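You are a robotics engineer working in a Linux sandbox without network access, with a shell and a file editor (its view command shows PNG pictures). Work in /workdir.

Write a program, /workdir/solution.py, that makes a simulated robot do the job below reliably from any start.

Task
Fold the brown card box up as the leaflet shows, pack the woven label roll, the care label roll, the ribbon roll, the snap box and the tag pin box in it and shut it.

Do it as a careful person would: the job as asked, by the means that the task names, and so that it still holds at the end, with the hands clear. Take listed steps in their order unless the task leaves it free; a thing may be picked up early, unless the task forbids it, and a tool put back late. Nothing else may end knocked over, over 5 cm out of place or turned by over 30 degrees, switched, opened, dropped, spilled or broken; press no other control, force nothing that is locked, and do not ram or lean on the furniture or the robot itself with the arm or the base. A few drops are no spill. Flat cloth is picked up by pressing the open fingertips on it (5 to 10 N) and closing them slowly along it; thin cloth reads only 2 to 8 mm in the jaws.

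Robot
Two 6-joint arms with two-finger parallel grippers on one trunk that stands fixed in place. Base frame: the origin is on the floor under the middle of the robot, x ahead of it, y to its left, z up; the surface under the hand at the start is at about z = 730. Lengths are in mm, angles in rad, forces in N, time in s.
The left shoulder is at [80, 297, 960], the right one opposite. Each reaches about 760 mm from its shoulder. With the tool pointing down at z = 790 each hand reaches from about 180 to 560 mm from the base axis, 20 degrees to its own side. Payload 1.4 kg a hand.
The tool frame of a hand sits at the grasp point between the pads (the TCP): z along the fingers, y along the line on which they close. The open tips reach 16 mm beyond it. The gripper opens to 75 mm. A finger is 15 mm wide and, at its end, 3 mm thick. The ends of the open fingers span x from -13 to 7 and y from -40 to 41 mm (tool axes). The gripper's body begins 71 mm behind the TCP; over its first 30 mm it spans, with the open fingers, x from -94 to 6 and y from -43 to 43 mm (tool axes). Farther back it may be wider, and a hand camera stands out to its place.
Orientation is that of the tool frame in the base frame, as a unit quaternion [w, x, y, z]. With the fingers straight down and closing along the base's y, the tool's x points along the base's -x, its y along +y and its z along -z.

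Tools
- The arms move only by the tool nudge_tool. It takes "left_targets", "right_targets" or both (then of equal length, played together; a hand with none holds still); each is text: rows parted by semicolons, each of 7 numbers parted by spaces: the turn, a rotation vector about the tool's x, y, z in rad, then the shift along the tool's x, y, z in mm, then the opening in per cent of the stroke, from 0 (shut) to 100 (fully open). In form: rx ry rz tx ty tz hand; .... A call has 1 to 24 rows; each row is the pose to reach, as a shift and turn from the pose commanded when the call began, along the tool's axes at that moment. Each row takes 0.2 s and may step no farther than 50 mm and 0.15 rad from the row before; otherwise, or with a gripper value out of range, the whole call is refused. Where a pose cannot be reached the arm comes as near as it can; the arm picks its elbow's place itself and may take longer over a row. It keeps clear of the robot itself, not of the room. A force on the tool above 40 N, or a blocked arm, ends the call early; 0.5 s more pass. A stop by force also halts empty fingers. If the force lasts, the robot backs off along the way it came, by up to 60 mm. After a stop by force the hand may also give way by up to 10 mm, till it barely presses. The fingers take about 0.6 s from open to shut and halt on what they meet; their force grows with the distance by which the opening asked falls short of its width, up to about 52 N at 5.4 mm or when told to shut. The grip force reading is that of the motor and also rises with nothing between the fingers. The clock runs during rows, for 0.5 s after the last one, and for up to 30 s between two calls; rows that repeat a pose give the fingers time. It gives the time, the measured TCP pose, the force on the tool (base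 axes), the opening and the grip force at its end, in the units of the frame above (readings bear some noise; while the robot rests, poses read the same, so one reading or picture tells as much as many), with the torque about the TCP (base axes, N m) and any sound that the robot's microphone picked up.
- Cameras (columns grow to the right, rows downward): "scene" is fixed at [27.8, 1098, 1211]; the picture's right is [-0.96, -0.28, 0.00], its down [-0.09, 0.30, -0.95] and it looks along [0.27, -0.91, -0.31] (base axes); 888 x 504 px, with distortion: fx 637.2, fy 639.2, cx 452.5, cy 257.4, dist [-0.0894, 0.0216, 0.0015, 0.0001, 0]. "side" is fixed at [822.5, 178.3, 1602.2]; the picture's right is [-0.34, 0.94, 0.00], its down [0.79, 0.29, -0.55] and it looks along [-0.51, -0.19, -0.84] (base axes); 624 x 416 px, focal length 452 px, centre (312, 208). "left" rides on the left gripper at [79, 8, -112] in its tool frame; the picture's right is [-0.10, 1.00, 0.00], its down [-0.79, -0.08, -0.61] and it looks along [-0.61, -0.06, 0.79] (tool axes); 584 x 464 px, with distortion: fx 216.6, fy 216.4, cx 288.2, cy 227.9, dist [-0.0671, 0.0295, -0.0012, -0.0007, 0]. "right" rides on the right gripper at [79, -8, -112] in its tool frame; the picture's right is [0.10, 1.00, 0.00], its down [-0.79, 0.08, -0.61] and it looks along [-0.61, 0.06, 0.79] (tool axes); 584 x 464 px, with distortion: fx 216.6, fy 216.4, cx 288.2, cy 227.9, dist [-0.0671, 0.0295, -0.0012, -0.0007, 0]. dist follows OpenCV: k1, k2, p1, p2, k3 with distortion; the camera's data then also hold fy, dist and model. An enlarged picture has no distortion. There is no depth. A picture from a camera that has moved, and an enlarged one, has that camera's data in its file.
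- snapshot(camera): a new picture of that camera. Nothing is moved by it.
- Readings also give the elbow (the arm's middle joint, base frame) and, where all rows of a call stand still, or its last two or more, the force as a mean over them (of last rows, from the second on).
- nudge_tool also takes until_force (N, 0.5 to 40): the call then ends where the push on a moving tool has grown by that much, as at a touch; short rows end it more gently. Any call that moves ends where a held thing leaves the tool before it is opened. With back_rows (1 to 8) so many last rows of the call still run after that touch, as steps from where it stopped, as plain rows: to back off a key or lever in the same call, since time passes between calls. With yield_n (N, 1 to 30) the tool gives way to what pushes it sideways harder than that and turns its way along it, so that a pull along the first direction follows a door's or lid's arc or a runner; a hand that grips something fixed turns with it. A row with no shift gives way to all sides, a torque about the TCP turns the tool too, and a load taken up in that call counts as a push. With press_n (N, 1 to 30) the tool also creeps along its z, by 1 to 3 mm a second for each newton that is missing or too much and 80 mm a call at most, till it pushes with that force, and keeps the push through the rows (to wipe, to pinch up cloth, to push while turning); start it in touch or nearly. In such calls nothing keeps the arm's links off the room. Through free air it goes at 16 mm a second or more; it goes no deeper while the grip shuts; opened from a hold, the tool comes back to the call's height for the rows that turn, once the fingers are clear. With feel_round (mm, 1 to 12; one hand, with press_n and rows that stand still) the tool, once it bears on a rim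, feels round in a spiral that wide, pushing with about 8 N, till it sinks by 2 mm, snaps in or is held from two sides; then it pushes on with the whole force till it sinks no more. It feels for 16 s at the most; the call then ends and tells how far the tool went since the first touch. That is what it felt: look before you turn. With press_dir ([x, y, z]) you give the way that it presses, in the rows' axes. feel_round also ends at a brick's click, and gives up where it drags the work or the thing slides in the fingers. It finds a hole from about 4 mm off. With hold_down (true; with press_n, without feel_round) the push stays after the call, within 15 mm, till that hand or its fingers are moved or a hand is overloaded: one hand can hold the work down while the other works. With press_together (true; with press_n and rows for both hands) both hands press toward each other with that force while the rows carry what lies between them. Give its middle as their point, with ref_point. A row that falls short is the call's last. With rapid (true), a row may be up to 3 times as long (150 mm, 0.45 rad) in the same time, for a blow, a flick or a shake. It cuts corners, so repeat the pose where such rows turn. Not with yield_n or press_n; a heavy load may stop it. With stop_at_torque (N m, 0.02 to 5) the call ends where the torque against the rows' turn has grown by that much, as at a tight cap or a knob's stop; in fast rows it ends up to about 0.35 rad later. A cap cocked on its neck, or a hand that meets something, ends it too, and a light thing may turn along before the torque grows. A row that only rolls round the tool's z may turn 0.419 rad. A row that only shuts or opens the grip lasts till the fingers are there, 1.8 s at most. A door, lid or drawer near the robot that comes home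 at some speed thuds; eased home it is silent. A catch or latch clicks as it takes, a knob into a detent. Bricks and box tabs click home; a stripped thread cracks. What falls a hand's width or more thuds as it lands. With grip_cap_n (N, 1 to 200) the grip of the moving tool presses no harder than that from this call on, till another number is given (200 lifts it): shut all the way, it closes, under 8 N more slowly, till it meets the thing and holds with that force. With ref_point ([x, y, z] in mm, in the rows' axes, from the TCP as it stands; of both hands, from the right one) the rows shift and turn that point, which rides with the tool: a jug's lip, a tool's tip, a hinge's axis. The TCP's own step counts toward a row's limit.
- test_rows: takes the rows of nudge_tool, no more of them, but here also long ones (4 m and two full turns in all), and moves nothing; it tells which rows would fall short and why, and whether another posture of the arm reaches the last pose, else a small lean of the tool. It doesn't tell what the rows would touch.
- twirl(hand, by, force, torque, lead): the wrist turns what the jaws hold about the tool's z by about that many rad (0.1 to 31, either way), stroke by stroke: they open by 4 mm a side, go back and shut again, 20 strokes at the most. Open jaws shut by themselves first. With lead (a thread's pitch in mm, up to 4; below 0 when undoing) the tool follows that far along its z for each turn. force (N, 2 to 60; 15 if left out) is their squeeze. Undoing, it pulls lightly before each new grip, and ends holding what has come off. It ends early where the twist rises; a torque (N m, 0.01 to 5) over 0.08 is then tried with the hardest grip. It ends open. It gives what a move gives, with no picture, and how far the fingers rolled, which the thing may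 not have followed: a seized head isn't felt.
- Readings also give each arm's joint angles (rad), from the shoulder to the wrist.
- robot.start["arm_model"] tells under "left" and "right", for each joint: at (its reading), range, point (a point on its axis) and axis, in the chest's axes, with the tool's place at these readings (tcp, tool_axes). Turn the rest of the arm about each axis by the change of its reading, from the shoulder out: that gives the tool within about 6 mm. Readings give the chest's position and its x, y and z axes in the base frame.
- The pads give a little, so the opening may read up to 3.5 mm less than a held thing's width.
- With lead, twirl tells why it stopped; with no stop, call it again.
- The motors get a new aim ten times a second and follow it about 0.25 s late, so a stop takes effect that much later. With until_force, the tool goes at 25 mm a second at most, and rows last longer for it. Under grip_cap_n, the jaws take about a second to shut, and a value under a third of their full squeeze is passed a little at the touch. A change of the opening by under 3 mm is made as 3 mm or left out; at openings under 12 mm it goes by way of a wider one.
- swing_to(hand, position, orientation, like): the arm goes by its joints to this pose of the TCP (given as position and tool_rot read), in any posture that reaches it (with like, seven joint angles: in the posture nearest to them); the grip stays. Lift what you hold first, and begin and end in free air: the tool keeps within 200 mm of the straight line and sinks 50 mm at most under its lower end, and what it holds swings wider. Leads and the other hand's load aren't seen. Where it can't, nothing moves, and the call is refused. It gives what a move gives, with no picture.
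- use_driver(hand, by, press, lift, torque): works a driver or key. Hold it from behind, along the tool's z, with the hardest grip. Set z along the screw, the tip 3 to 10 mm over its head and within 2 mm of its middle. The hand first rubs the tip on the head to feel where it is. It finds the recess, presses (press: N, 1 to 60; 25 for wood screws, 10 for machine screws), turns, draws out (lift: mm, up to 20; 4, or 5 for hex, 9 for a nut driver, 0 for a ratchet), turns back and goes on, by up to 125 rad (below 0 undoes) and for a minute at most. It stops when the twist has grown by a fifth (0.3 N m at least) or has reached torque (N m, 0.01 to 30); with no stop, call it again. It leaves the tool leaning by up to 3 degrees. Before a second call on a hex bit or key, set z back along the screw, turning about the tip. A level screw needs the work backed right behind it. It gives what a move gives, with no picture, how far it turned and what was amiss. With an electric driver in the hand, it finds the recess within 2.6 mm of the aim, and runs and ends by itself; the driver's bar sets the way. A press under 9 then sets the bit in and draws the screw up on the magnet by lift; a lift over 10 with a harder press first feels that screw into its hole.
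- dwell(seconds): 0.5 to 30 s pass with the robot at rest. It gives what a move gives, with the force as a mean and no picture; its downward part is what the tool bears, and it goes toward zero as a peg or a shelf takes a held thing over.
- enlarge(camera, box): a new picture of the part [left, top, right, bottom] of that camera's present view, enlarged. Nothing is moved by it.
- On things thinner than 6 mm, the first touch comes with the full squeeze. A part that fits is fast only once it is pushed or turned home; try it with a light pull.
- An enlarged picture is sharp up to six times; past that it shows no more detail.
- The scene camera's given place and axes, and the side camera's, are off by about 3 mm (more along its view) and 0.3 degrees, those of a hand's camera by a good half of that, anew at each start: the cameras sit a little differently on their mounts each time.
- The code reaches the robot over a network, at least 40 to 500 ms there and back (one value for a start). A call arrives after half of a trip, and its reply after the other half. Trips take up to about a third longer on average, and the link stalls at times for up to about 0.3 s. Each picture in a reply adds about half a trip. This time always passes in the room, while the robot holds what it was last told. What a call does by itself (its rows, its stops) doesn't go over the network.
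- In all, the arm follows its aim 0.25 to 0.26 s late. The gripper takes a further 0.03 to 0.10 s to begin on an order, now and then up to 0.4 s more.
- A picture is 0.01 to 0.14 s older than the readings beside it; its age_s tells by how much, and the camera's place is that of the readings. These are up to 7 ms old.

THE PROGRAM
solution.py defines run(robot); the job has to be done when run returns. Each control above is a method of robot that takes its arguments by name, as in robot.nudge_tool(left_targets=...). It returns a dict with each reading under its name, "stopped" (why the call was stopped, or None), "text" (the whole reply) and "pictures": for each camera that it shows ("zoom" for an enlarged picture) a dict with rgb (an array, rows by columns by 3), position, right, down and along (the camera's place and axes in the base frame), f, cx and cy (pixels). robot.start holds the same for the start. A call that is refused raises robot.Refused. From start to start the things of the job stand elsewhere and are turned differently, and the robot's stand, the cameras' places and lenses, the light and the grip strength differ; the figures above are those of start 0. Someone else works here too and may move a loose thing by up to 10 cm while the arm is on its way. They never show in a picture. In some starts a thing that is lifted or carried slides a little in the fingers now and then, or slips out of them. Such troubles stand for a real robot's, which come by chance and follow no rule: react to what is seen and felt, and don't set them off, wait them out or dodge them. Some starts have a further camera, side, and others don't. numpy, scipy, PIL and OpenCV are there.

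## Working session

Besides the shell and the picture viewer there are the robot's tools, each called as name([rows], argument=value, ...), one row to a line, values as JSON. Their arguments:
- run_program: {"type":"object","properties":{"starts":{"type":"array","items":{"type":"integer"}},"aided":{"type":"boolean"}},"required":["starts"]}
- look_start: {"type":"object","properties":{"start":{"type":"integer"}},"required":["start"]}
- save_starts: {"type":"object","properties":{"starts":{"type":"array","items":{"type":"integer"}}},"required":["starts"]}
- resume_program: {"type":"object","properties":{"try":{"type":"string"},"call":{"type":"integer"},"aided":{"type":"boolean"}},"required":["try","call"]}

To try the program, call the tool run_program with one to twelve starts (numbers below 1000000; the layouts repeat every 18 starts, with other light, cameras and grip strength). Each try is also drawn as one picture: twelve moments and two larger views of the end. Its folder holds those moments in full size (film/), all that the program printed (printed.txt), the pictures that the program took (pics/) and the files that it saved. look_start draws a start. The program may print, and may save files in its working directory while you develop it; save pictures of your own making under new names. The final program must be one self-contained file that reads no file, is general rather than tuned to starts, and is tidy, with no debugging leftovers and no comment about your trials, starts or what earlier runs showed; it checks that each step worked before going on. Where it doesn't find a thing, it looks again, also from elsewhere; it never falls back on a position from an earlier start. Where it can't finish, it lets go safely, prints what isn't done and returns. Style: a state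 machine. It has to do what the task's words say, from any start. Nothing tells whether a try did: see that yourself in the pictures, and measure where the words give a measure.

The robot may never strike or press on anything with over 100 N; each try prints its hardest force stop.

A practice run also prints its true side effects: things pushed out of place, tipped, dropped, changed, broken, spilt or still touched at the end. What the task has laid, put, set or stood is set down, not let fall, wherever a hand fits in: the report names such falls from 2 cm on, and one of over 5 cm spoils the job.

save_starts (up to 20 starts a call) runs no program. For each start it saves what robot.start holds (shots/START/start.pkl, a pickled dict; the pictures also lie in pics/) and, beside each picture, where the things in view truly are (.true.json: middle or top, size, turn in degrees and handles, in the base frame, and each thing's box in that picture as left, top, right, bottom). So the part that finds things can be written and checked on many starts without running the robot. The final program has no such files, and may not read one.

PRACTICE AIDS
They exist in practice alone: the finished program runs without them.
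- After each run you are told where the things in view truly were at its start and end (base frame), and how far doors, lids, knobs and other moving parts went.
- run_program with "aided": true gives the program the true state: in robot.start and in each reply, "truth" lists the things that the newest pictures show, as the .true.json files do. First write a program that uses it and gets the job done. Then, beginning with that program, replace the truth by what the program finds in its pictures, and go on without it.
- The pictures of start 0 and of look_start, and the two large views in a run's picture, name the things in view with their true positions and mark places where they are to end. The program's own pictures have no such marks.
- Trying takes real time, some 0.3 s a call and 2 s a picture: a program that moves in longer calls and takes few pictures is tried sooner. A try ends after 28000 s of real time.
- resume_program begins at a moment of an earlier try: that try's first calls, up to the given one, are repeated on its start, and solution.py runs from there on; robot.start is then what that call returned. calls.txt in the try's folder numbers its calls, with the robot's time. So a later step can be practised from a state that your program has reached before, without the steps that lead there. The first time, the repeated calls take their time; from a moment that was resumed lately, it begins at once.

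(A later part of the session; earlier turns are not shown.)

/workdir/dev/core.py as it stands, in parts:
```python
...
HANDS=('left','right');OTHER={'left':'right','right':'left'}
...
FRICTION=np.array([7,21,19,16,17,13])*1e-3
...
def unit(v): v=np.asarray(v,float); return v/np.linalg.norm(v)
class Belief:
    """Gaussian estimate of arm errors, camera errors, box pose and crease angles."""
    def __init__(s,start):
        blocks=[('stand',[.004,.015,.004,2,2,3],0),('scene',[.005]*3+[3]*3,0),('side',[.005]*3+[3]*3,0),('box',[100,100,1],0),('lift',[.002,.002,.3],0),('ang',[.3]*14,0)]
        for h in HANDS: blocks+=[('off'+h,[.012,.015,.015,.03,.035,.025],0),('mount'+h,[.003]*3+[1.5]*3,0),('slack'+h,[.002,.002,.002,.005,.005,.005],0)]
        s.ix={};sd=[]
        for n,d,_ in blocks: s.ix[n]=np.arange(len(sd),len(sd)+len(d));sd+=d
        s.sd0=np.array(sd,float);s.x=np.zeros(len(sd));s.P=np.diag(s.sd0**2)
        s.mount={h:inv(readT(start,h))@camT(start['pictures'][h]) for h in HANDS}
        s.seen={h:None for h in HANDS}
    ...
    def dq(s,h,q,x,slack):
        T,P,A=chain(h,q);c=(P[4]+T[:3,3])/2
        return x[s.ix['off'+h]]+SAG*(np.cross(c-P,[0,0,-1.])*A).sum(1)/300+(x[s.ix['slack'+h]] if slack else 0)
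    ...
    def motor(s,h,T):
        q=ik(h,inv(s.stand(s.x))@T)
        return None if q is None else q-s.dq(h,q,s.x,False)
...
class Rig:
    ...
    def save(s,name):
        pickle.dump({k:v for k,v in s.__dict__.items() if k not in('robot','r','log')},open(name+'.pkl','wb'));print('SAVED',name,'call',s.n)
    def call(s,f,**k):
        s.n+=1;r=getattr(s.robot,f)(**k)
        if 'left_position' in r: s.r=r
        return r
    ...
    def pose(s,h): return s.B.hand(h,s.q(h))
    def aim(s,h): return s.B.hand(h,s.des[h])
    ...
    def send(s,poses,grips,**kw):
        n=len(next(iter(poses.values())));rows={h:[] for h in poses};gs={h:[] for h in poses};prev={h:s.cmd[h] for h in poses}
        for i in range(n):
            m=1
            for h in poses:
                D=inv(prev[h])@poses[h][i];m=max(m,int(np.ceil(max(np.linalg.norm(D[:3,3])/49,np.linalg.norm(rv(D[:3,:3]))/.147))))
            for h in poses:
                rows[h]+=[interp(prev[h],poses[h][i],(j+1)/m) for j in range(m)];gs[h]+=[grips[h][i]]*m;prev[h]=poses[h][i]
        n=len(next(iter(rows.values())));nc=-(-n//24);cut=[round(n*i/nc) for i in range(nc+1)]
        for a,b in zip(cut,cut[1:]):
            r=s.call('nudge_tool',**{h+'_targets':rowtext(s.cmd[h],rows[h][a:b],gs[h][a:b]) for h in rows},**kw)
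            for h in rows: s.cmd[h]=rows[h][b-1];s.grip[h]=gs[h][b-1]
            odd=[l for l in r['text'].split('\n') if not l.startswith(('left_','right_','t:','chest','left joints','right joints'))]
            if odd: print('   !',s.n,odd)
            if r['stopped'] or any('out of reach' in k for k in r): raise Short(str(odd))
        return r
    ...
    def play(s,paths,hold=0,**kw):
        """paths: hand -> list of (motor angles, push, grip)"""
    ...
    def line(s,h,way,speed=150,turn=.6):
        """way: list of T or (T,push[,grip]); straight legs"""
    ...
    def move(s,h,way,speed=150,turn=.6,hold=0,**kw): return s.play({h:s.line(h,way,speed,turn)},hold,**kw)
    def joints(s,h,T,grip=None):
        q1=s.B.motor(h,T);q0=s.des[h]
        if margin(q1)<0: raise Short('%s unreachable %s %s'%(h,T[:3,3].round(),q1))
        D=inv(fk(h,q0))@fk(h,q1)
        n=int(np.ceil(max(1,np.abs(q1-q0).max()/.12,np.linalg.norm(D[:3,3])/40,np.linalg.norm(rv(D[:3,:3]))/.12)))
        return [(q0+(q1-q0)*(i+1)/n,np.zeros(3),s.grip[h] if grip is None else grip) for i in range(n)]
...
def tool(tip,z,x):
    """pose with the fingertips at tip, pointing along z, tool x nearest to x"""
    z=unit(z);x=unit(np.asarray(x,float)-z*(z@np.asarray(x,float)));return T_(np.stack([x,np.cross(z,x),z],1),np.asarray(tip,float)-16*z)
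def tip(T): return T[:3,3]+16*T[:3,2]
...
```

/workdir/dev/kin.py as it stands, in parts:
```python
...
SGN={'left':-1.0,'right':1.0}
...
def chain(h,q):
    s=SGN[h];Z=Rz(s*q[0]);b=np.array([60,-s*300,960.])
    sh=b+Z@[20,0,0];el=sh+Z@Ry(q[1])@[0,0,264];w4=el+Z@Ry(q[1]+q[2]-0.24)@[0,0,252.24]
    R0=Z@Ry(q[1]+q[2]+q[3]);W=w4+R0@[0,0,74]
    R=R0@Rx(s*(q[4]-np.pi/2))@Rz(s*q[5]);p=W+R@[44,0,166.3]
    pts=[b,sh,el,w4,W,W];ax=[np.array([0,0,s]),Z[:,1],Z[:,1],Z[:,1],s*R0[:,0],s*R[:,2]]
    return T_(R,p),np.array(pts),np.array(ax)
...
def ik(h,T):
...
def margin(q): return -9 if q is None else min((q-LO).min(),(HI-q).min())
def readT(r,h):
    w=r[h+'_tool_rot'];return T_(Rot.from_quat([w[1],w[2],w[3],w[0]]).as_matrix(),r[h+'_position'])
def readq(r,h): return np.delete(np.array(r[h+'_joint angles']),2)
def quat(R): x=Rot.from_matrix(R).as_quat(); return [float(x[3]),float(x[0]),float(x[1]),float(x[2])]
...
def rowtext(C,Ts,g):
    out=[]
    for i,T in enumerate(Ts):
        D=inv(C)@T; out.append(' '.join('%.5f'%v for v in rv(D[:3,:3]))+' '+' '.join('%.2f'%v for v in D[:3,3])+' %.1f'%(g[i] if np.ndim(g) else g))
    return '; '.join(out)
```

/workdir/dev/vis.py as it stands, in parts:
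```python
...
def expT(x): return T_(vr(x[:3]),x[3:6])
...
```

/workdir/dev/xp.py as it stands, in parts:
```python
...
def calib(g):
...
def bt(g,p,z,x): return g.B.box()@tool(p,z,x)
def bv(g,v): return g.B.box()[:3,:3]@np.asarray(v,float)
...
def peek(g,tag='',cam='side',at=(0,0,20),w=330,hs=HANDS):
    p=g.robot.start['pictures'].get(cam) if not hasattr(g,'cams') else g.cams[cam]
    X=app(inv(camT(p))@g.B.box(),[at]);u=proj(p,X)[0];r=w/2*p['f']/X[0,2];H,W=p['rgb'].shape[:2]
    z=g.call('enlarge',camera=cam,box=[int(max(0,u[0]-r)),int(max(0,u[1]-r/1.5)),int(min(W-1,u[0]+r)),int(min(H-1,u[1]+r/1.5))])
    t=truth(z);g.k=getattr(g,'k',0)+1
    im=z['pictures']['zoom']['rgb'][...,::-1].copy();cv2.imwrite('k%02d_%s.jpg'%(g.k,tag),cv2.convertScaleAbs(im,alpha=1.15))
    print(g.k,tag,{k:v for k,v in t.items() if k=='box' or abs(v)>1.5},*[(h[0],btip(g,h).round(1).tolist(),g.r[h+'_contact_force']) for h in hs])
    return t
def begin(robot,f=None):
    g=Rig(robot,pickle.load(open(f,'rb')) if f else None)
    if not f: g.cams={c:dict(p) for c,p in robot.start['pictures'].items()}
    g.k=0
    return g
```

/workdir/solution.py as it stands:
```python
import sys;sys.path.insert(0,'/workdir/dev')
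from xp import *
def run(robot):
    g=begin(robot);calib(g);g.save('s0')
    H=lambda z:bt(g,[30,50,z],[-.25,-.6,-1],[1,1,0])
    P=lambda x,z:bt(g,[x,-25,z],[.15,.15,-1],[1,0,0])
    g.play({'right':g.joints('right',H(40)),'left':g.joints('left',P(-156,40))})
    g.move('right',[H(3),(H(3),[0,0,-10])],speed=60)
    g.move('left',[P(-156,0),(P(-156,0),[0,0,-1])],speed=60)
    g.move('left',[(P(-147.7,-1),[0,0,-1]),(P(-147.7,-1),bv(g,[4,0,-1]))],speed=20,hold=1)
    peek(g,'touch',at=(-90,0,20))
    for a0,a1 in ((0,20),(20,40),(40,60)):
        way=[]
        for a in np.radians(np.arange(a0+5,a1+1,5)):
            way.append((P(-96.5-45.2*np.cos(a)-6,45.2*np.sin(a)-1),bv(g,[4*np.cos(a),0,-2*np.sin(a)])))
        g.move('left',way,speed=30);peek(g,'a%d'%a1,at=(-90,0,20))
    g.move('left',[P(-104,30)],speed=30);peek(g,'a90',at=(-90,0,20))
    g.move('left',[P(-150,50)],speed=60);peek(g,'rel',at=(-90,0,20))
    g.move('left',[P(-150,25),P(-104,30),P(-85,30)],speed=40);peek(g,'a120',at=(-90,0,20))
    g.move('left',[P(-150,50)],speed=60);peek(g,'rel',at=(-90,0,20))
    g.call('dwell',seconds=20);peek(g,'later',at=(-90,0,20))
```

run_program(starts=[0], aided=true)

```text
start 0: the program crashed; ended at 26 s after 15 calls; force stops 0; side effects: none; picture: runs/008_start0/film.png
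truly, at the start (base frame, mm): brown card box middle [298.0, 76.0, 731.0], turned 165.0 degrees; woven label roll middle [548.0, 105.0, 739.0], turned 156.0 degrees; brown card box inside top [297.0, 74.0, 733.0], turned 165.0 degrees; care label roll middle [503.0, 11.0, 740.0], turned -30.0 degrees; ribbon roll middle [464.0, 189.0, 738.0], turned -179.0 degrees; snap box middle [585.0, -54.0, 740.0], turned 93.0 degrees; tag pin box middle [476.0, 308.0, 740.0], turned 46.0 degrees; brown card box inner wall middle [333.0, 212.0, 731.0], turned to 0.0 degrees (shut 90.0, open 0.0); brown card box wall top middle [326.0, 187.0, 731.0], turned to -0.0 degrees (shut 90.0, open 0.0); brown card box front wall middle [320.0, 162.0, 731.0], turned to -0.0 degrees (shut 90.0, open 0.0); brown card box right front ear middle [205.0, 195.0, 731.0], turned to -0.0 degrees (shut 90.0, open 0.0); brown card box lid flap middle [234.0, -169.0, 731.0], turned to 0.0 degrees (shut 90.0, open 0.0); brown card box left front ear middle [436.0, 135.0, 731.0], turned to -0.0 degrees (shut 90.0, open 0.0); brown card box right side middle [182.0, 106.0, 731.0], turned to 0.0 degrees (shut 90.0, open 0.0); small square tray middle [270.0, 460.0, 741.0], turned -90.0 degrees; brown card box left lid wing middle [359.0, -122.0, 731.0], turned to 0.0 degrees (shut 90.0, open 0.0)
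truly, at the end (base frame, mm): brown card box middle [298.0, 76.0, 731.0], turned 165.0 degrees; woven label roll middle [548.0, 105.0, 739.0], turned 156.0 degrees; brown card box inside top [297.0, 74.0, 733.0], turned 165.0 degrees; care label roll middle [503.0, 11.0, 740.0], turned -30.0 degrees; ribbon roll middle [464.0, 189.0, 738.0], turned -179.0 degrees; snap box middle [585.0, -54.0, 740.0], turned 93.0 degrees; tag pin box middle [476.0, 308.0, 740.0], turned 46.0 degrees; brown card box inner wall middle [333.0, 212.0, 731.0], turned to 0.0 degrees (shut 90.0, open 0.0); small square tray middle [270.0, 460.0, 741.0], turned -90.0 degrees; brown card box wall top middle [326.0, 187.0, 731.0], turned to -0.0 degrees (shut 90.0, open 0.0); brown card box right front ear middle [205.0, 195.0, 731.0], turned to -0.0 degrees (shut 90.0, open 0.0); brown card box front wall middle [320.0, 162.0, 731.0], turned to -0.0 degrees (shut 90.0, open 0.0); brown card box lid flap middle [234.0, -169.0, 731.0], turned to 0.0 degrees (shut 90.0, open 0.0); brown card box left lid wing middle [359.0, -122.0, 731.0], turned to 0.0 degrees (shut 90.0, open 0.0); thread reel middle [315.0, 570.0, 757.0], turned 90.0 degrees; folded yellow t-shirt middle [475.0, 500.0, 761.0], turned -89.0 degrees
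truly, parts that move: brown card box inner wall turns from 90 (shut) to 0 (open) degrees: 0 at the start, 0 to 0 on the way, 0 at the end; brown card box wall top turns from 90 (shut) to 0 (open) degrees: -0 at the start, -0 to -0 on the way, -0 at the end; brown card box front wall turns from 90 (shut) to 0 (open) degrees: -0 at the start, -0 to -0 on the way, -0 at the end; brown card box right front ear turns from 90 (shut) to 0 (open) degrees: -0 at the start, -0 to -0 on the way, -0 at the end; brown card box lid flap turns from 90 (shut) to 0 (open) degrees: 0 at the start, 0 to 0 on the way, 0 at the end; brown card box left front ear turns from 90 (shut) to 0 (open) degrees: -0 at the start, -0 to -0 on the way, -0 at the end; brown card box right side turns from 90 (shut) to 0 (open) degrees: 0 at the start, 0 to 0 on the way, 0 at the end; brown card box left lid wing turns from 90 (shut) to 0 (open) degrees: 0 at the start, 0 to 0 on the way, 0 at the end
SAVED s0 call 15
Traceback (most recent call last):
  File "solution.py", line 7, in run
    g.play({'right':g.joints('right',H(40)),'left':g.joints('left',P(-156,40))})
                                                   ~~~~~~~~^^^^^^^^^^^^^^^^^^^
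  File "/workdir/dev/core.py", line 162, in joints
    if margin(q1)<0: raise Short('%s unreachable %s %s'%(h,T[:3,3].round(),q1))
                     ^^^^^^^^^^^^^^^^^^^^^^^^^^^^^^^^^^^^^^^^^^^^^^^^^^^^^^^^^^
core.Short: left unreachable [460.  61. 787.] None
```

```bash
cd /workdir; cat > dev/dry.py <<'E'
"""dry run: python3 dev/dry.py START  (kinematics only, no physics, no fits)"""
import sys,os,json,glob,runpy,pickle
sys.path.insert(0,'/workdir/dev')
import core
from core import *
class Fake:
    class Refused(Exception): pass
    def __init__(s,n):
        s.start=pickle.load(open(f'/workdir/shots/{n}/start.pkl','rb'))
        s.start['truth']=sum([json.load(open(f))['things'] for f in glob.glob(f'/workdir/shots/{n}/pics/*.true.json')],[])
        s.T={h:readT(s.start,h) for h in HANDS};s.g={h:75 for h in HANDS};s.t=0
    def rep(s):
        r={'stopped':None,'text':'','t':s.t,'truth':s.start['truth'],'pictures':{}}
        for h in HANDS:
            q=ik(h,s.T[h]);q=np.zeros(6) if q is None else q
            r.update({h+'_position':s.T[h][:3,3].tolist(),h+'_tool_rot':quat(s.T[h][:3,:3]),h+'_joint angles':np.insert(q,2,0).tolist(),h+'_contact_force':[0,0,0],h+'_gripper_width':s.g[h]})
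        return r
    def nudge_tool(s,**k):
        for h in HANDS:
            if h+'_targets' in k:
                R=[np.array(x.split(),float) for x in k[h+'_targets'].split(';')];assert len(R)<=24
                s.T[h]=s.T[h]@expT(R[-1][:6]);s.g[h]=R[-1][6]*.75
        return s.rep()
    def dwell(s,**k): return s.rep()
    def test_rows(s,**k): return {'text':''}
    def snapshot(s,camera): return {'pictures':{camera:dict(s.start['pictures'][camera])},'truth':s.start['truth']}
    def enlarge(s,camera,box): return {'pictures':{'zoom':dict(s.start['pictures'][camera])},'truth':s.start['truth']}
core.Belief.fit=lambda s,*a,**k:(1,100,s.x)
core.Rig.settle=lambda s,*a,**k:0
os.makedirs('/tmp/dry',exist_ok=True);os.chdir('/tmp/dry')
import io,contextlib
f=Fake(int(sys.argv[1]));o=io.StringIO()
_init=core.Rig.__init__
def init(s,robot,state=None):
    _init(s,robot,state)
    if state: f.T=dict(s.cmd);s.r=f.rep()
core.Rig.__init__=init
try:
    with contextlib.redirect_stdout(o): runpy.run_path('/workdir/solution.py')['run'](f)
    print('dry ok')
except Exception:
    import traceback;print(o.getvalue()[-300:]);print(''.join(traceback.format_exc().splitlines(True)[-14:]))
E
sed -i 's/\[.15,.15,-1\],\[1,0,0\]/[-.2,.25,-1],[1,0,0]/' solution.py; python3 dev/dry.py 0
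```

```text
dry ok
```

run_program(starts=[0], aided=true)

```text
start 0: the program crashed; ended at 29 s after 16 calls; force stops 0; side effects: none; picture: runs/009_start0/film.png
truly, at the start (base frame, mm): brown card box middle [298.0, 76.0, 731.0], turned 165.0 degrees; woven label roll middle [548.0, 105.0, 739.0], turned 156.0 degrees; brown card box inside top [297.0, 74.0, 733.0], turned 165.0 degrees; care label roll middle [503.0, 11.0, 740.0], turned -30.0 degrees; ribbon roll middle [464.0, 189.0, 738.0], turned -179.0 degrees; snap box middle [585.0, -54.0, 740.0], turned 93.0 degrees; tag pin box middle [476.0, 308.0, 740.0], turned 46.0 degrees; brown card box inner wall middle [333.0, 212.0, 731.0], turned to 0.0 degrees (shut 90.0, open 0.0); brown card box wall top middle [326.0, 187.0, 731.0], turned to -0.0 degrees (shut 90.0, open 0.0); brown card box front wall middle [320.0, 162.0, 731.0], turned to -0.0 degrees (shut 90.0, open 0.0); brown card box right front ear middle [205.0, 195.0, 731.0], turned to -0.0 degrees (shut 90.0, open 0.0); brown card box lid flap middle [234.0, -169.0, 731.0], turned to 0.0 degrees (shut 90.0, open 0.0); brown card box left front ear middle [436.0, 135.0, 731.0], turned to -0.0 degrees (shut 90.0, open 0.0); brown card box right side middle [182.0, 106.0, 731.0], turned to 0.0 degrees (shut 90.0, open 0.0); small square tray middle [270.0, 460.0, 741.0], turned -90.0 degrees; brown card box left lid wing middle [359.0, -122.0, 731.0], turned to 0.0 degrees (shut 90.0, open 0.0)
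truly, at the end (base frame, mm): brown card box middle [298.0, 76.0, 731.0], turned 165.0 degrees; woven label roll middle [548.0, 105.0, 739.0], turned 156.0 degrees; brown card box inside top [297.0, 74.0, 733.0], turned 165.0 degrees; care label roll middle [503.0, 11.0, 740.0], turned -30.0 degrees; ribbon roll middle [464.0, 189.0, 738.0], turned -179.0 degrees; snap box middle [585.0, -54.0, 740.0], turned 93.0 degrees; tag pin box middle [476.0, 308.0, 740.0], turned 46.0 degrees; brown card box left side middle [413.0, 46.0, 731.0], turned to 0.0 degrees (shut 90.0, open 0.0); brown card box back wall middle [275.0, -11.0, 731.0], turned to -0.0 degrees (shut 90.0, open 0.0); brown card box left front ear middle [436.0, 135.0, 731.0], turned to -0.0 degrees (shut 90.0, open 0.0); brown card box lid middle [254.0, -92.0, 731.0], turned to -0.0 degrees (shut 90.0, open 0.0); brown card box left back ear middle [390.0, -40.0, 731.0], turned to 0.0 degrees (shut 90.0, open 0.0); brown card box left lid wing middle [359.0, -122.0, 731.0], turned to 0.0 degrees (shut 90.0, open 0.0); brown card box right back ear middle [160.0, 20.0, 731.0], turned to 0.0 degrees (shut 90.0, open 0.0); brown card box right lid wing middle [148.0, -67.0, 731.0], turned to 0.0 degrees (shut 90.0, open 0.0); brown card box lid flap middle [234.0, -169.0, 731.0], turned to 0.0 degrees (shut 90.0, open 0.0)
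truly, parts that move: brown card box inner wall turns from 90 (shut) to 0 (open) degrees: 0 at the start, 0 to 0 on the way, 0 at the end; brown card box wall top turns from 90 (shut) to 0 (open) degrees: -0 at the start, -0 to -0 on the way, -0 at the end; brown card box front wall turns from 90 (shut) to 0 (open) degrees: -0 at the start, -0 to -0 on the way, -0 at the end; brown card box right front ear turns from 90 (shut) to 0 (open) degrees: -0 at the start, -0 to -0 on the way, -0 at the end; brown card box lid flap turns from 90 (shut) to 0 (open) degrees: 0 at the start, 0 to 0 on the way, 0 at the end; brown card box left front ear turns from 90 (shut) to 0 (open) degrees: -0 at the start, -0 to -0 on the way, -0 at the end; brown card box right side turns from 90 (shut) to 0 (open) degrees: 0 at the start, 0 to 0 on the way, 0 at the end; brown card box left lid wing turns from 90 (shut) to 0 (open) degrees: 0 at the start, 0 to 0 on the way, 0 at the end
SAVED s0 call 15
   ! 16 ["right hand out of reach, approached as far as the arm can: row 10 (row 10: the arm would meet the robot's body; short by 33.0 mm and 0.07 rad)"]
Traceback (most recent call last):
  File "solution.py", line 7, in run
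    g.play({'right':g.joints('right',H(40)),'left':g.joints('left',P(-156,40))})
    ~~~~~~^^^^^^^^^^^^^^^^^^^^^^^^^^^^^^^^^^^^^^^^^^^^^^^^^^^^^^^^^^^^^^^^^^^^^^
  File "/workdir/dev/core.py", line 145, in play
    return s.send(poses,grips,**kw)
           ~~~~~~^^^^^^^^^^^^^^^^^^
  File "/workdir/dev/core.py", line 131, in send
    if r['stopped'] or any('out of reach' in k for k in r): raise Short(str(odd))
                                                            ^^^^^^^^^^^^^^^^^^^^^
core.Short: ["right hand out of reach, approached as far as the arm can: row 10 (row 10: the arm would meet the robot's body; short by 33.0 mm and 0.07 rad)"]
```

```bash
cd /workdir; cat > solution.py <<'E'
import sys;sys.path.insert(0,'/workdir/dev')
from xp import *
def run(robot):
    g=begin(robot);rng=np.random.default_rng(0);log=[]
    g.play({h:g.joints(h,tool([380,-SGN[h]*260,860],[0.1,0,-1],[-1,0,0]),0) for h in HANDS},hold=1)
    def rnd(h,p,tl=.9):
        s=SGN[h]
        while True:
            z=[rng.uniform(-.3,tl),s*rng.uniform(-.3,tl),-1];a=rng.uniform(-1.9,1.9)
            T=tool(p,z,Rz(a+s*.6)@[-1,0,0])
            if margin(ik(h,T))>.03: return T
    t0=time.time()
    for i in range(900):
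        if i<650:
            h=HANDS[i%2];o=OTHER[h]
            p=np.array([rng.uniform(340,450),rng.uniform(-70,70),rng.uniform(735,800)]);To=rnd(o,p)
            e=p+[rng.uniform(-110,110),rng.uniform(-30,30),rng.uniform(-40,60)];e[0]=np.clip(e[0],320,500);E=rnd(h,e)
            S=E.copy();S[1,3]+=-SGN[h]*260
            if margin(ik(h,S))<.03: continue
            k={h+'_targets':rowtext(g.cmd[h],[S,S,E],0),o+'_targets':rowtext(g.cmd[o],[g.cmd[o],To,To],0)}
        else:
            h=HANDS[i%2];To=g.cmd[OTHER[h]]
            p=np.array([380,-SGN[h]*rng.uniform(-60,250),rng.uniform(735,900)]);S=rnd(h,p,.5);E=S.copy();E[0,3]-=260
            k={h+'_targets':rowtext(g.cmd[h],[S,S,E],0)}
        try: r=robot.test_rows(**k)
        except robot.Refused as e: continue
        log.append((h,S,E,To,r['text']))
        if i<4 or 650<=i<653: print(r['text'])
    print(time.time()-t0)
    pickle.dump(log,open('log.pkl','wb'))
E
```

```text
(no output)
```

run_program(starts=[15])

```text
start 15: the program ran to its end; ended at 131 s after 828 calls; force stops 0; side effects: none; picture: runs/010_start15/film.png
truly, at the start (base frame, mm): brown card box middle [483.0, 127.0, 731.0], turned 164.0 degrees; woven label roll middle [568.0, -239.0, 739.0], turned 81.0 degrees; brown card box inside top [482.0, 126.0, 733.0], turned 164.0 degrees; care label roll middle [622.0, -61.0, 740.0], turned 75.0 degrees; ribbon roll middle [673.0, 123.0, 738.0], turned 0.0 degrees; snap box middle [687.0, 231.0, 740.0], turned 176.0 degrees; tag pin box middle [679.0, 311.0, 740.0], turned 26.0 degrees; brown card box right lid wing middle [329.0, -11.0, 731.0], turned to 0.0 degrees (shut 90.0, open 0.0); brown card box lid flap middle [412.0, -115.0, 731.0], turned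 to 0.0 degrees (shut 90.0, open 0.0); brown card box right front ear middle [394.0, 249.0, 731.0], turned to -0.0 degrees (shut 90.0, open 0.0); brown card box lid middle [434.0, -39.0, 731.0], turned to -0.0 degrees (shut 90.0, open 0.0); brown card box right side middle [368.0, 161.0, 731.0], turned to 0.0 degrees (shut 90.0, open 0.0); brown card box right back ear middle [344.0, 75.0, 731.0], turned to 0.0 degrees (shut 90.0, open 0.0); brown card box back wall middle [458.0, 42.0, 731.0], turned to -0.0 degrees (shut 90.0, open 0.0); brown card box front wall middle [508.0, 213.0, 731.0], turned to -0.0 degrees (shut 90.0, open 0.0); brown card box left lid wing middle [538.0, -72.0, 731.0], turned to 0.0 degrees (shut 90.0, open 0.0)
truly, at the end (base frame, mm): brown card box middle [483.0, 127.0, 731.0], turned 164.0 degrees; woven label roll middle [568.0, -239.0, 739.0], turned 81.0 degrees; brown card box inside top [482.0, 126.0, 733.0], turned 164.0 degrees; care label roll middle [622.0, -61.0, 740.0], turned 75.0 degrees; ribbon roll middle [673.0, 123.0, 738.0], turned 0.0 degrees; snap box middle [687.0, 231.0, 740.0], turned 176.0 degrees; tag pin box middle [679.0, 311.0, 740.0], turned 26.0 degrees; brown card box right front ear middle [394.0, 249.0, 731.0], turned to -0.0 degrees (shut 90.0, open 0.0); brown card box right side middle [368.0, 161.0, 731.0], turned to 0.0 degrees (shut 90.0, open 0.0); brown card box front wall middle [508.0, 213.0, 731.0], turned to -0.0 degrees (shut 90.0, open 0.0); brown card box wall top middle [515.0, 238.0, 731.0], turned to -0.0 degrees (shut 90.0, open 0.0); brown card box inner wall middle [522.0, 262.0, 731.0], turned to 0.0 degrees (shut 90.0, open 0.0); brown card box lid flap middle [412.0, -115.0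, 731.0], turned to 0.0 degrees (shut 90.0, open 0.0); brown card box right back ear middle [344.0, 75.0, 731.0], turned to 0.0 degrees (shut 90.0, open 0.0); small square tray middle [420.0, 460.0, 741.0], turned -90.0 degrees; brown card box lid middle [434.0, -39.0, 731.0], turned to -0.0 degrees (shut 90.0, open 0.0)
truly, parts that move: brown card box right lid wing turns from 90 (shut) to 0 (open) degrees: 0 at the start, 0 to 0 on the way, 0 at the end; brown card box lid flap turns from 90 (shut) to 0 (open) degrees: 0 at the start, 0 to 0 on the way, 0 at the end; brown card box right front ear turns from 90 (shut) to 0 (open) degrees: -0 at the start, -0 to -0 on the way, -0 at the end; brown card box lid turns from 90 (shut) to 0 (open) degrees: -0 at the start, -0 to -0 on the way, -0 at the end; brown card box right side turns from 90 (shut) to 0 (open) degrees: 0 at the start, 0 to 0 on the way, 0 at the end; brown card box right back ear turns from 90 (shut) to 0 (open) degrees: 0 at the start, 0 to 0 on the way, 0 at the end; brown card box back wall turns from 90 (shut) to 0 (open) degrees: -0 at the start, -0 to -0 on the way, -0 at the end; brown card box front wall turns from 90 (shut) to 0 (open) degrees: -0 at the start, -0 to -0 on the way, -0 at the end
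every row is in reach
left hand would fall short: row 3 (row 3: the arm would meet the other arm; short by 75.0 mm and 0.0 rad; another posture of the arm reaches the last pose)
right hand would fall short: row 3 (row 3: the arm would meet the other arm; short by 122.0 mm and 0.0 rad; another posture of the arm reaches the last pose)
every row is in reach
right hand would fall short: row 3 (row 3: the arm would meet the robot's body; short by 138.0 mm and 0.0 rad; no clear posture reaches the last pose from here)
left hand would fall short: row 3 (row 3: the arm would meet the robot's body; short by 93.0 mm and 0.0 rad; no clear posture reaches the last pose from here)
92.50176167488098
```

```bash
cd /workdir; cat > /tmp/k.py <<'E'
import pickle,sys,re,collections;sys.path.insert(0,'dev')
from kin import *
from scipy.optimize import least_squares
np.set_printoptions(precision=0,suppress=True,linewidth=200)
L=pickle.load(open('runs/010_start15/log.pkl','rb'))
AA=[];BB=[];free=[]
for h,S,E,To,t in L:
    m=re.findall(r'row (\d): ([^;]*); short by ([\d.]+) mm and ([\d.]+) rad',t)
    if not m: free.append((h,E,To));continue
    if len(m)==1 and m[0][0]=='3' and t.startswith(h):
        d=E[:3,3]-S[:3,3];T=E.copy();T[:3,3]-=d/np.linalg.norm(d)*float(m[0][2])
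        if 'other arm' in m[0][1]: AA.append((h,T,To))
        elif 'body' in m[0][1]: BB.append((h,T))
print(len(AA),len(BB),len(free),collections.Counter(x for _,_,_,_,t in L for x in re.findall(r'row \d: ([^;]*);',t)))
TOOL=[('tip',[0,0,11],5),('f',[-3,0,0],9),('f',[-8,0,-14],13),('f',[-8,0,-32],15),('f',[-30,0,-28],14),('f2',[-8,0,-48],18),('f2',[-40,0,-48],20),('f2',[-74,0,-52],18)]+\
 [('body',[x,y,-70],20) for x in(-78,-55,-32,-8) for y in(-24,0,24)]+[('mot',[-44,0,z],30) for z in(-100,-120,-140,-166,-185)]+[('cam',[88,0,-122],18)]+[('stalk',[x,0,-122],8) for x in(0,18,36,54,70)]
def sph(h,T):
    q=ik(h,T)
    if q is None: return None
    _,P,A=chain(h,q);x0=SGN[h]*A[4]
    C=[T[:3,:3]@p+T[:3,3] for _,p,_ in TOOL]+[P[4]-x0*a for a in(30,45,65)]+[P[3]-x0*a for a in (0,)]+[P[3]+A[3]*a for a in(-20,20)]+[(P[3]+P[4])/2-x0*40]+[P[2]+(P[3]-P[2])*a for a in np.linspace(0,.9,9)]
    return np.array(C)
G=[n for n,_,_ in TOOL]+['j5']*3+['j4']*3+['l4']+['fore']*9;R=np.array([r for _,_,r in TOOL]+[30]*3+[32]*3+[25]+[32]*9,float)
names=sorted(set(G));gi=np.array([names.index(g) for g in G])
D=[]
for h,T,To in AA:
    a=sph(h,T);b=sph('left' if h=='right' else 'right',To)
    if a is not None: D.append(np.linalg.norm(a[:,None]-b[None],axis=2)-R[:,None]-R[None])
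D=np.array(D);st=collections.defaultdict(list)
for d in D:
    i,j=np.unravel_index(d.argmin(),d.shape);st[tuple(sorted((G[i],G[j])))].append(d.min())
for k,v in sorted(st.items()): print(k,len(v),np.percentile(v,[0,25,50,75,100]))
print('body')
st=collections.defaultdict(list)
for h,T in BB:
    a=sph(h,T)
    if a is None: continue
    i=(a[:-9,0]-R[:-9]).argmin();st[G[i]].append((a[i,0]-R[i],a[i,1],a[i,2]))
for k,v in st.items():
    v=np.array(v);v=v[v[:,2].argsort()];print(k,len(v));print(v[::max(1,len(v)//28)].T)
E
python3 /tmp/k.py
```

```text
350 198 262 Counter({'the arm would meet the other arm': 354, "the arm would meet the robot's body": 201, 'joint 6 at its end (1 is at the shoulder)': 12})
('body', 'body') 94 [-36. -20. -10.   3.  17.]
('body', 'cam') 11 [-25. -21. -15.  -4.  13.]
('body', 'f') 16 [-26. -20. -10.  -2.   8.]
('body', 'f2') 45 [-38. -26. -19.  -9.  17.]
('body', 'j5') 41 [-3.  4.  9. 12. 19.]
('body', 'mot') 5 [-36.   2.   4.   9.  10.]
('body', 'stalk') 8 [-20. -12. -10.  -4.   6.]
('cam', 'cam') 2 [0. 0. 1. 1. 1.]
('cam', 'f2') 2 [-33. -29. -25. -21. -17.]
('cam', 'j5') 16 [-14.  -6.  -2.   0.   7.]
('cam', 'mot') 27 [-41. -20. -11.  -8.   7.]
('cam', 'stalk') 5 [-15. -14.  -0.   3.   4.]
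('f2', 'f2') 2 [-31. -24. -18. -11.  -5.]
('f2', 'mot') 3 [-16.  -9.  -3.  -3.  -2.]
('f2', 'stalk') 1 [-5. -5. -5. -5. -5.]
('fore', 'j5') 1 [-5. -5. -5. -5. -5.]
('j4', 'j5') 15 [ 2.  8.  9. 11. 16.]
('j5', 'j5') 39 [ 2.  8. 11. 15. 22.]
('j5', 'l4') 1 [14. 14. 14. 14. 14.]
('j5', 'mot') 12 [ 2.  9. 11. 12. 16.]
('j5', 'stalk') 1 [5. 5. 5. 5. 5.]
('mot', 'stalk') 1 [-28. -28. -28. -28. -28.]
('stalk', 'stalk') 2 [-9. -8. -7. -6. -5.]
body
cam 122
[[ 156.  154.  160.  163.  160.  167.  108.   79.  108.   90.  100.  134.   77.   80.   85.   48.   67.   68.   95.   90.   50.   43.   57.   86.  104.   99.   78.  104.   99.  104.   94.]
 [  53.  320.   23.  289. -255.  -12.  166.  -33.  118. -230.   91.  -79.    8.  -23. -202. -130.   26. -225.    0.   81.  141.   29. -174.  198. -315. -332.  132.  178. -318. -262.  269.]
 [ 817.  842.  858.  863.  864.  868.  880.  886.  893.  896.  902.  909.  916.  920.  924.  930.  933.  938.  942.  943.  950.  956.  964.  968.  973.  978.  985.  988.  998. 1010. 1032.]]
j4 53
[[ 114.  143.  131.  103.  105.  151.  162.  149.  148.  123.  161.  133.  151.  144.  141.  117.  158.  138.  140.  129.  125.  127.   95.  139.  117.  137.  136.   80.  109.  118.  114.   60.
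   138.   87.   84.  109.   87.   86.  119.   68.   41.   26.   75.  102.   62.   94.   52.    8.   25.   89.   32.   58.   75.]
 [-194.  123.  180.  175.  116.  -50.  -95.  -44. -255.   54.   38.  -96.  -29.  263.  150. -179.  -67. -129. -240. -106.   52.   56.  -97. -119. -118.    4.   78.  -18.  214.   94.  175.  151.
   172.  160.   18. -146. -164.    4.   72.   63. -145.  -66.  271.  -46. -127.  180. -179. -209.  232.  173. -209. -175.  234.]
 [ 968.  974.  976.  980.  984.  986.  987.  988.  992.  992.  993. 1006. 1006. 1007. 1015. 1015. 1030. 1031. 1033. 1035. 1038. 1040. 1042. 1044. 1045. 1045. 1047. 1047. 1052. 1054. 1057. 1059.
  1059. 1061. 1064. 1065. 1070. 1075. 1077. 1078. 1083. 1083. 1084. 1101. 1116. 1119. 1121. 1121. 1127. 1132. 1134. 1152. 1156.]]
body 23
[[ 164.  167.  168.  156.  151.  154.  152.  151.  142.  139.  143.  124.  119.  118.  105.  115.  108.  115.  101.  142.   95.  104.  132.]
 [  96.   66.  -67. -116.   77. -110.    9. -211. -149. -161.  103.   66.  -85.   -0.  133.  120.  102.  -47.  -29.   72.   20.  185.   62.]
 [ 821.  837.  851.  857.  859.  859.  859.  869.  880.  881.  883.  896.  896.  901.  914.  915.  919.  920.  922.  932.  934.  935.  952.]]
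```

```bash
cd /workdir; cp /tmp/k.py dev/selfcoll_fit.py
cat > solution.py <<'E'
import sys;sys.path.insert(0,'/workdir/dev')
from xp import *
def run(robot):
    g=begin(robot);calib(g);g.save('s0')
    H=lambda z:bt(g,[20,45,z],[-.35,-.6,-1],[1,1,0])
    P=lambda x,z:bt(g,[x,-25,z],[-.3,.3,-1],[1,0,0])
    g.play({'right':g.joints('right',H(40)),'left':g.joints('left',P(-156,40))})
    g.move('right',[H(3),(H(3),[0,0,-10])],speed=60)
    g.move('left',[P(-156,0),(P(-156,0),[0,0,-1])],speed=60)
    g.move('left',[(P(-147.7,0),[0,0,-1]),(P(-147.7,0),bv(g,[4,0,-1]))],speed=20,hold=1)
    peek(g,'touch',at=(-90,0,20))
    for a0,a1 in ((0,20),(20,40),(40,60)):
        way=[]
        for a in np.radians(np.arange(a0+5,a1+1,5)):
            way.append((P(-96.5-45.2*np.cos(a)-6,45.2*np.sin(a)),bv(g,[4*np.cos(a),0,-2*np.sin(a)])))
        g.move('left',way,speed=30);peek(g,'a%d'%a1,at=(-90,0,20))
    g.move('left',[P(-104,30)],speed=30);peek(g,'a90',at=(-90,0,20))
    g.move('left',[P(-150,50)],speed=60);peek(g,'rel',at=(-90,0,20))
    g.move('left',[P(-150,25),P(-104,30),P(-85,30)],speed=40);peek(g,'a120',at=(-90,0,20))
    g.move('left',[P(-150,50)],speed=60);peek(g,'rel',at=(-90,0,20))
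    g.call('dwell',seconds=20);peek(g,'later',at=(-90,0,20))
E
python3 dev/dry.py 4
```

```text
dry ok
```

run_program(starts=[4], aided=true)

```text
start 4: the program ran to its end; ended at 72 s after 36 calls; force stops 0; side effects: trims box is still touched; picture: runs/011_start4/film.png
truly, at the start (base frame, mm): brown card box middle [379.0, 28.0, 731.0], turned 177.0 degrees; woven label roll middle [491.0, -284.0, 739.0], turned 12.0 degrees; brown card box inside top [379.0, 26.0, 733.0], turned 177.0 degrees; care label roll middle [602.0, -163.0, 740.0], turned -83.0 degrees; ribbon roll middle [576.0, 24.0, 738.0], turned -171.0 degrees; snap box middle [693.0, 242.0, 740.0], turned 122.0 degrees; tag pin box middle [600.0, 123.0, 740.0], turned -125.0 degrees; brown card box wall top middle [384.0, 143.0, 731.0], turned to -0.0 degrees (shut 90.0, open 0.0); brown card box inner wall middle [386.0, 168.0, 731.0], turned to 0.0 degrees (shut 90.0, open 0.0); brown card box front wall middle [383.0, 117.0, 731.0], turned to -0.0 degrees (shut 90.0, open 0.0); brown card box right front ear middle [264.0, 125.0, 731.0], turned to -0.0 degrees (shut 90.0, open 0.0); brown card box left front ear middle [502.0, 114.0, 731.0], turned to -0.0 degrees (shut 90.0, open 0.0); brown card box right side middle [260.0, 33.0, 731.0], turned to 0.0 degrees (shut 90.0, open 0.0); brown card box left side middle [498.0, 22.0, 731.0], turned to 0.0 degrees (shut 90.0, open 0.0); brown card box back wall middle [375.0, -62.0, 731.0], turned to -0.0 degrees (shut 90.0, open 0.0); brown card box right back ear middle [256.0, -56.0, 731.0], turned to 0.0 degrees (shut 90.0, open 0.0)
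truly, at the end (base frame, mm): brown card box middle [380.0, 29.0, 731.0], turned 177.0 degrees; woven label roll middle [491.0, -284.0, 739.0], turned 12.0 degrees; brown card box inside top [380.0, 28.0, 733.0], turned 177.0 degrees; care label roll middle [602.0, -163.0, 740.0], turned -83.0 degrees; ribbon roll middle [576.0, 24.0, 738.0], turned -171.0 degrees; snap box middle [693.0, 242.0, 740.0], turned 122.0 degrees; tag pin box middle [600.0, 123.0, 740.0], turned -125.0 degrees; brown card box back wall middle [376.0, -60.0, 731.0], turned to 0.1 degrees (shut 90.0, open 0.0); brown card box left side middle [499.0, 24.0, 732.0], turned to 0.1 degrees (shut 90.0, open 0.0); brown card box left front ear middle [503.0, 115.0, 732.0], turned to 0.0 degrees (shut 90.0, open 0.0); brown card box right back ear middle [257.0, -54.0, 732.0], turned to 0.1 degrees (shut 90.0, open 0.0); brown card box right side middle [261.0, 35.0, 732.0], turned to 0.1 degrees (shut 90.0, open 0.0); brown card box lid middle [372.0, -144.0, 732.0], turned to -0.1 degrees (shut 90.0, open 0.0); brown card box left back ear middle [495.0, -65.0, 732.0], turned to 0.2 degrees (shut 90.0, open 0.0); brown card box right lid wing middle [263.0, -141.0, 732.0], turned to 0.0 degrees (shut 90.0, open 0.0); brown card box front wall middle [384.0, 119.0, 732.0], turned to -0.0 degrees (shut 90.0, open 0.0)
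truly, parts that move: brown card box wall top turns from 90 (shut) to 0 (open) degrees: -0 at the start, -0 to -0 on the way, -0 at the end; brown card box inner wall turns from 90 (shut) to 0 (open) degrees: 0 at the start, 0 to 0 on the way, 0 at the end; brown card box front wall turns from 90 (shut) to 0 (open) degrees: -0 at the start, -0 to -0 on the way, -0 at the end; brown card box right front ear turns from 90 (shut) to 0 (open) degrees: -0 at the start, -0 to -0 on the way, -0 at the end; brown card box left front ear turns from 90 (shut) to 0 (open) degrees: -0 at the start, -0 to -0 on the way, 0 at the end; brown card box right side turns from 90 (shut) to 0 (open) degrees: 0 at the start, 0 to 0.1 on the way, 0.1 at the end; brown card box left side turns from 90 (shut) to 0 (open) degrees: 0 at the start, 0 to 0.1 on the way, 0.1 at the end; brown card box back wall turns from 90 (shut) to 0 (open) degrees: -0 at the start, -0 to 0.1 on the way, 0.1 at the end
SAVED s0 call 15
1 touch {'box': [380.0, 29.0, 731.0, 177.0, 0]} ('l', [-144.8, -18.5, 5.2], [5.1, -1.1, 2.0]) ('r', [27.8, 47.2, 1.8], [-2.7, -3.1, 19.3])
2 a20 {'box': [380.0, 29.0, 731.0, 177.0, 0]} ('l', [-126.6, -24.3, 5.8], [5.7, -2.2, -1.9]) ('r', [27.8, 47.1, 1.8], [-1.5, -3.0, 19.2])
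3 a40 {'box': [380.0, 29.0, 731.0, 177.0, 0]} ('l', [-104.3, -29.0, 7.2], [3.9, -2.7, -2.3]) ('r', [27.8, 47.1, 1.8], [-2.1, -2.7, 18.5])
4 a60 {'box': [380.0, 29.0, 731.0, 177.0, 0]} ('l', [-99.3, -32.3, 18.8], [4.7, -1.3, -1.3]) ('r', [27.8, 47.0, 1.8], [-1.8, -3.9, 18.3])
5 a90 {'box': [380.0, 29.0, 731.0, 177.0, 0]} ('l', [-99.3, -29.8, 21.7], [4.5, -2.3, -2.8]) ('r', [27.7, 47.0, 1.8], [-1.7, -3.4, 18.8])
6 rel {'box': [380.0, 29.0, 731.0, 177.0, 0]} ('l', [-153.5, -22.1, 57.0], [-4.5, 0.9, 0.0]) ('r', [27.7, 47.0, 1.8], [-1.3, -3.1, 18.7])
7 a120 {'box': [380.0, 29.0, 731.0, 177.0, 0]} ('l', [-80.6, -28.7, 21.8], [4.1, -1.6, -1.1]) ('r', [27.7, 47.0, 1.8], [-0.5, -3.4, 18.7])
8 rel {'box': [380.0, 29.0, 731.0, 177.0, 0]} ('l', [-154.7, -22.2, 56.2], [-5.4, 1.9, 0.4]) ('r', [27.8, 46.9, 1.8], [-2.4, -3.8, 18.5])
9 later {'box': [380.0, 29.0, 731.0, 177.0, 0]} ('l', [-152.9, -24.5, 55.1], [-4.3, 0.1, 1.4]) ('r', [27.6, 46.7, 1.9], [-1.8, -3.7, 18.1])
```

```bash
cd /workdir; cat > solution.py <<'E'
import sys;sys.path.insert(0,'/workdir/dev')
from xp import *
import core
def run(robot):
    g=begin(robot);rng=np.random.default_rng(0);log=[]
    def rnd(h):
        s=SGN[h]
        while True:
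            T=tool([rng.uniform(300,580),-s*rng.uniform(170,300),rng.uniform(820,850)],[rng.uniform(-.2,.7),rng.uniform(-.5,.5),-1],Rz(rng.uniform(-1,1))@[-1,0,0])
            if margin(ik(h,T))>.2 and ik(h,T)[2]>.55: return T
    def rec(tag,dq):
        for h in HANDS: log.append((h,tag,dq[h],g.des[h].copy(),ik(h,g.cmd[h]),g.q(h),g.sgn[h].copy(),g.r[h+'_contact_force']))
    for i in range(16):
        q0=dict(g.des);g.play({h:g.joints(h,rnd(h),0) for h in HANDS},hold=1);rec('big',{h:g.des[h]-q0[h] for h in HANDS})
        for k in range(4):
            q0=dict(g.des);P={}
            for h in HANDS:
                while True:
                    T=g.aim(h);T[:3,3]+=unit(rng.normal(size=3))*rng.uniform(15,40);T[:3,:3]=vr(rng.normal(size=3)*.04)@T[:3,:3]
                    q=g.B.motor(h,T)
                    if margin(q)>.1 and q[2]>.45 and tip(T)[2]>790: break
                P[h]=g.line(h,[T],speed=40)
            g.play(P,hold=1);rec('small',{h:g.des[h]-q0[h] for h in HANDS})
        A=[[1.5,-1.4,1.3,-1.2,1.1,-1,.9,-.8,.6,-.4,0,0],[1.6,1.6,-1.4,-1.4,1.2,1.2,-1,-1,.8,.8,-.6,-.6,0,0]][i%2]
        g.send({h:[fk(h,g.des[h]+a*FRICTION*[1,1,-1,1,1,1]) for a in A] for h in HANDS},{h:[0]*len(A) for h in HANDS})
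        for h in HANDS: g.sgn[h]*=0
        rec('dith%d'%(i%2),{h:np.zeros(6) for h in HANDS})
    pickle.dump(log,open('log.pkl','wb'))
E
python3 dev/dry.py 4
```

```text
dry ok
```

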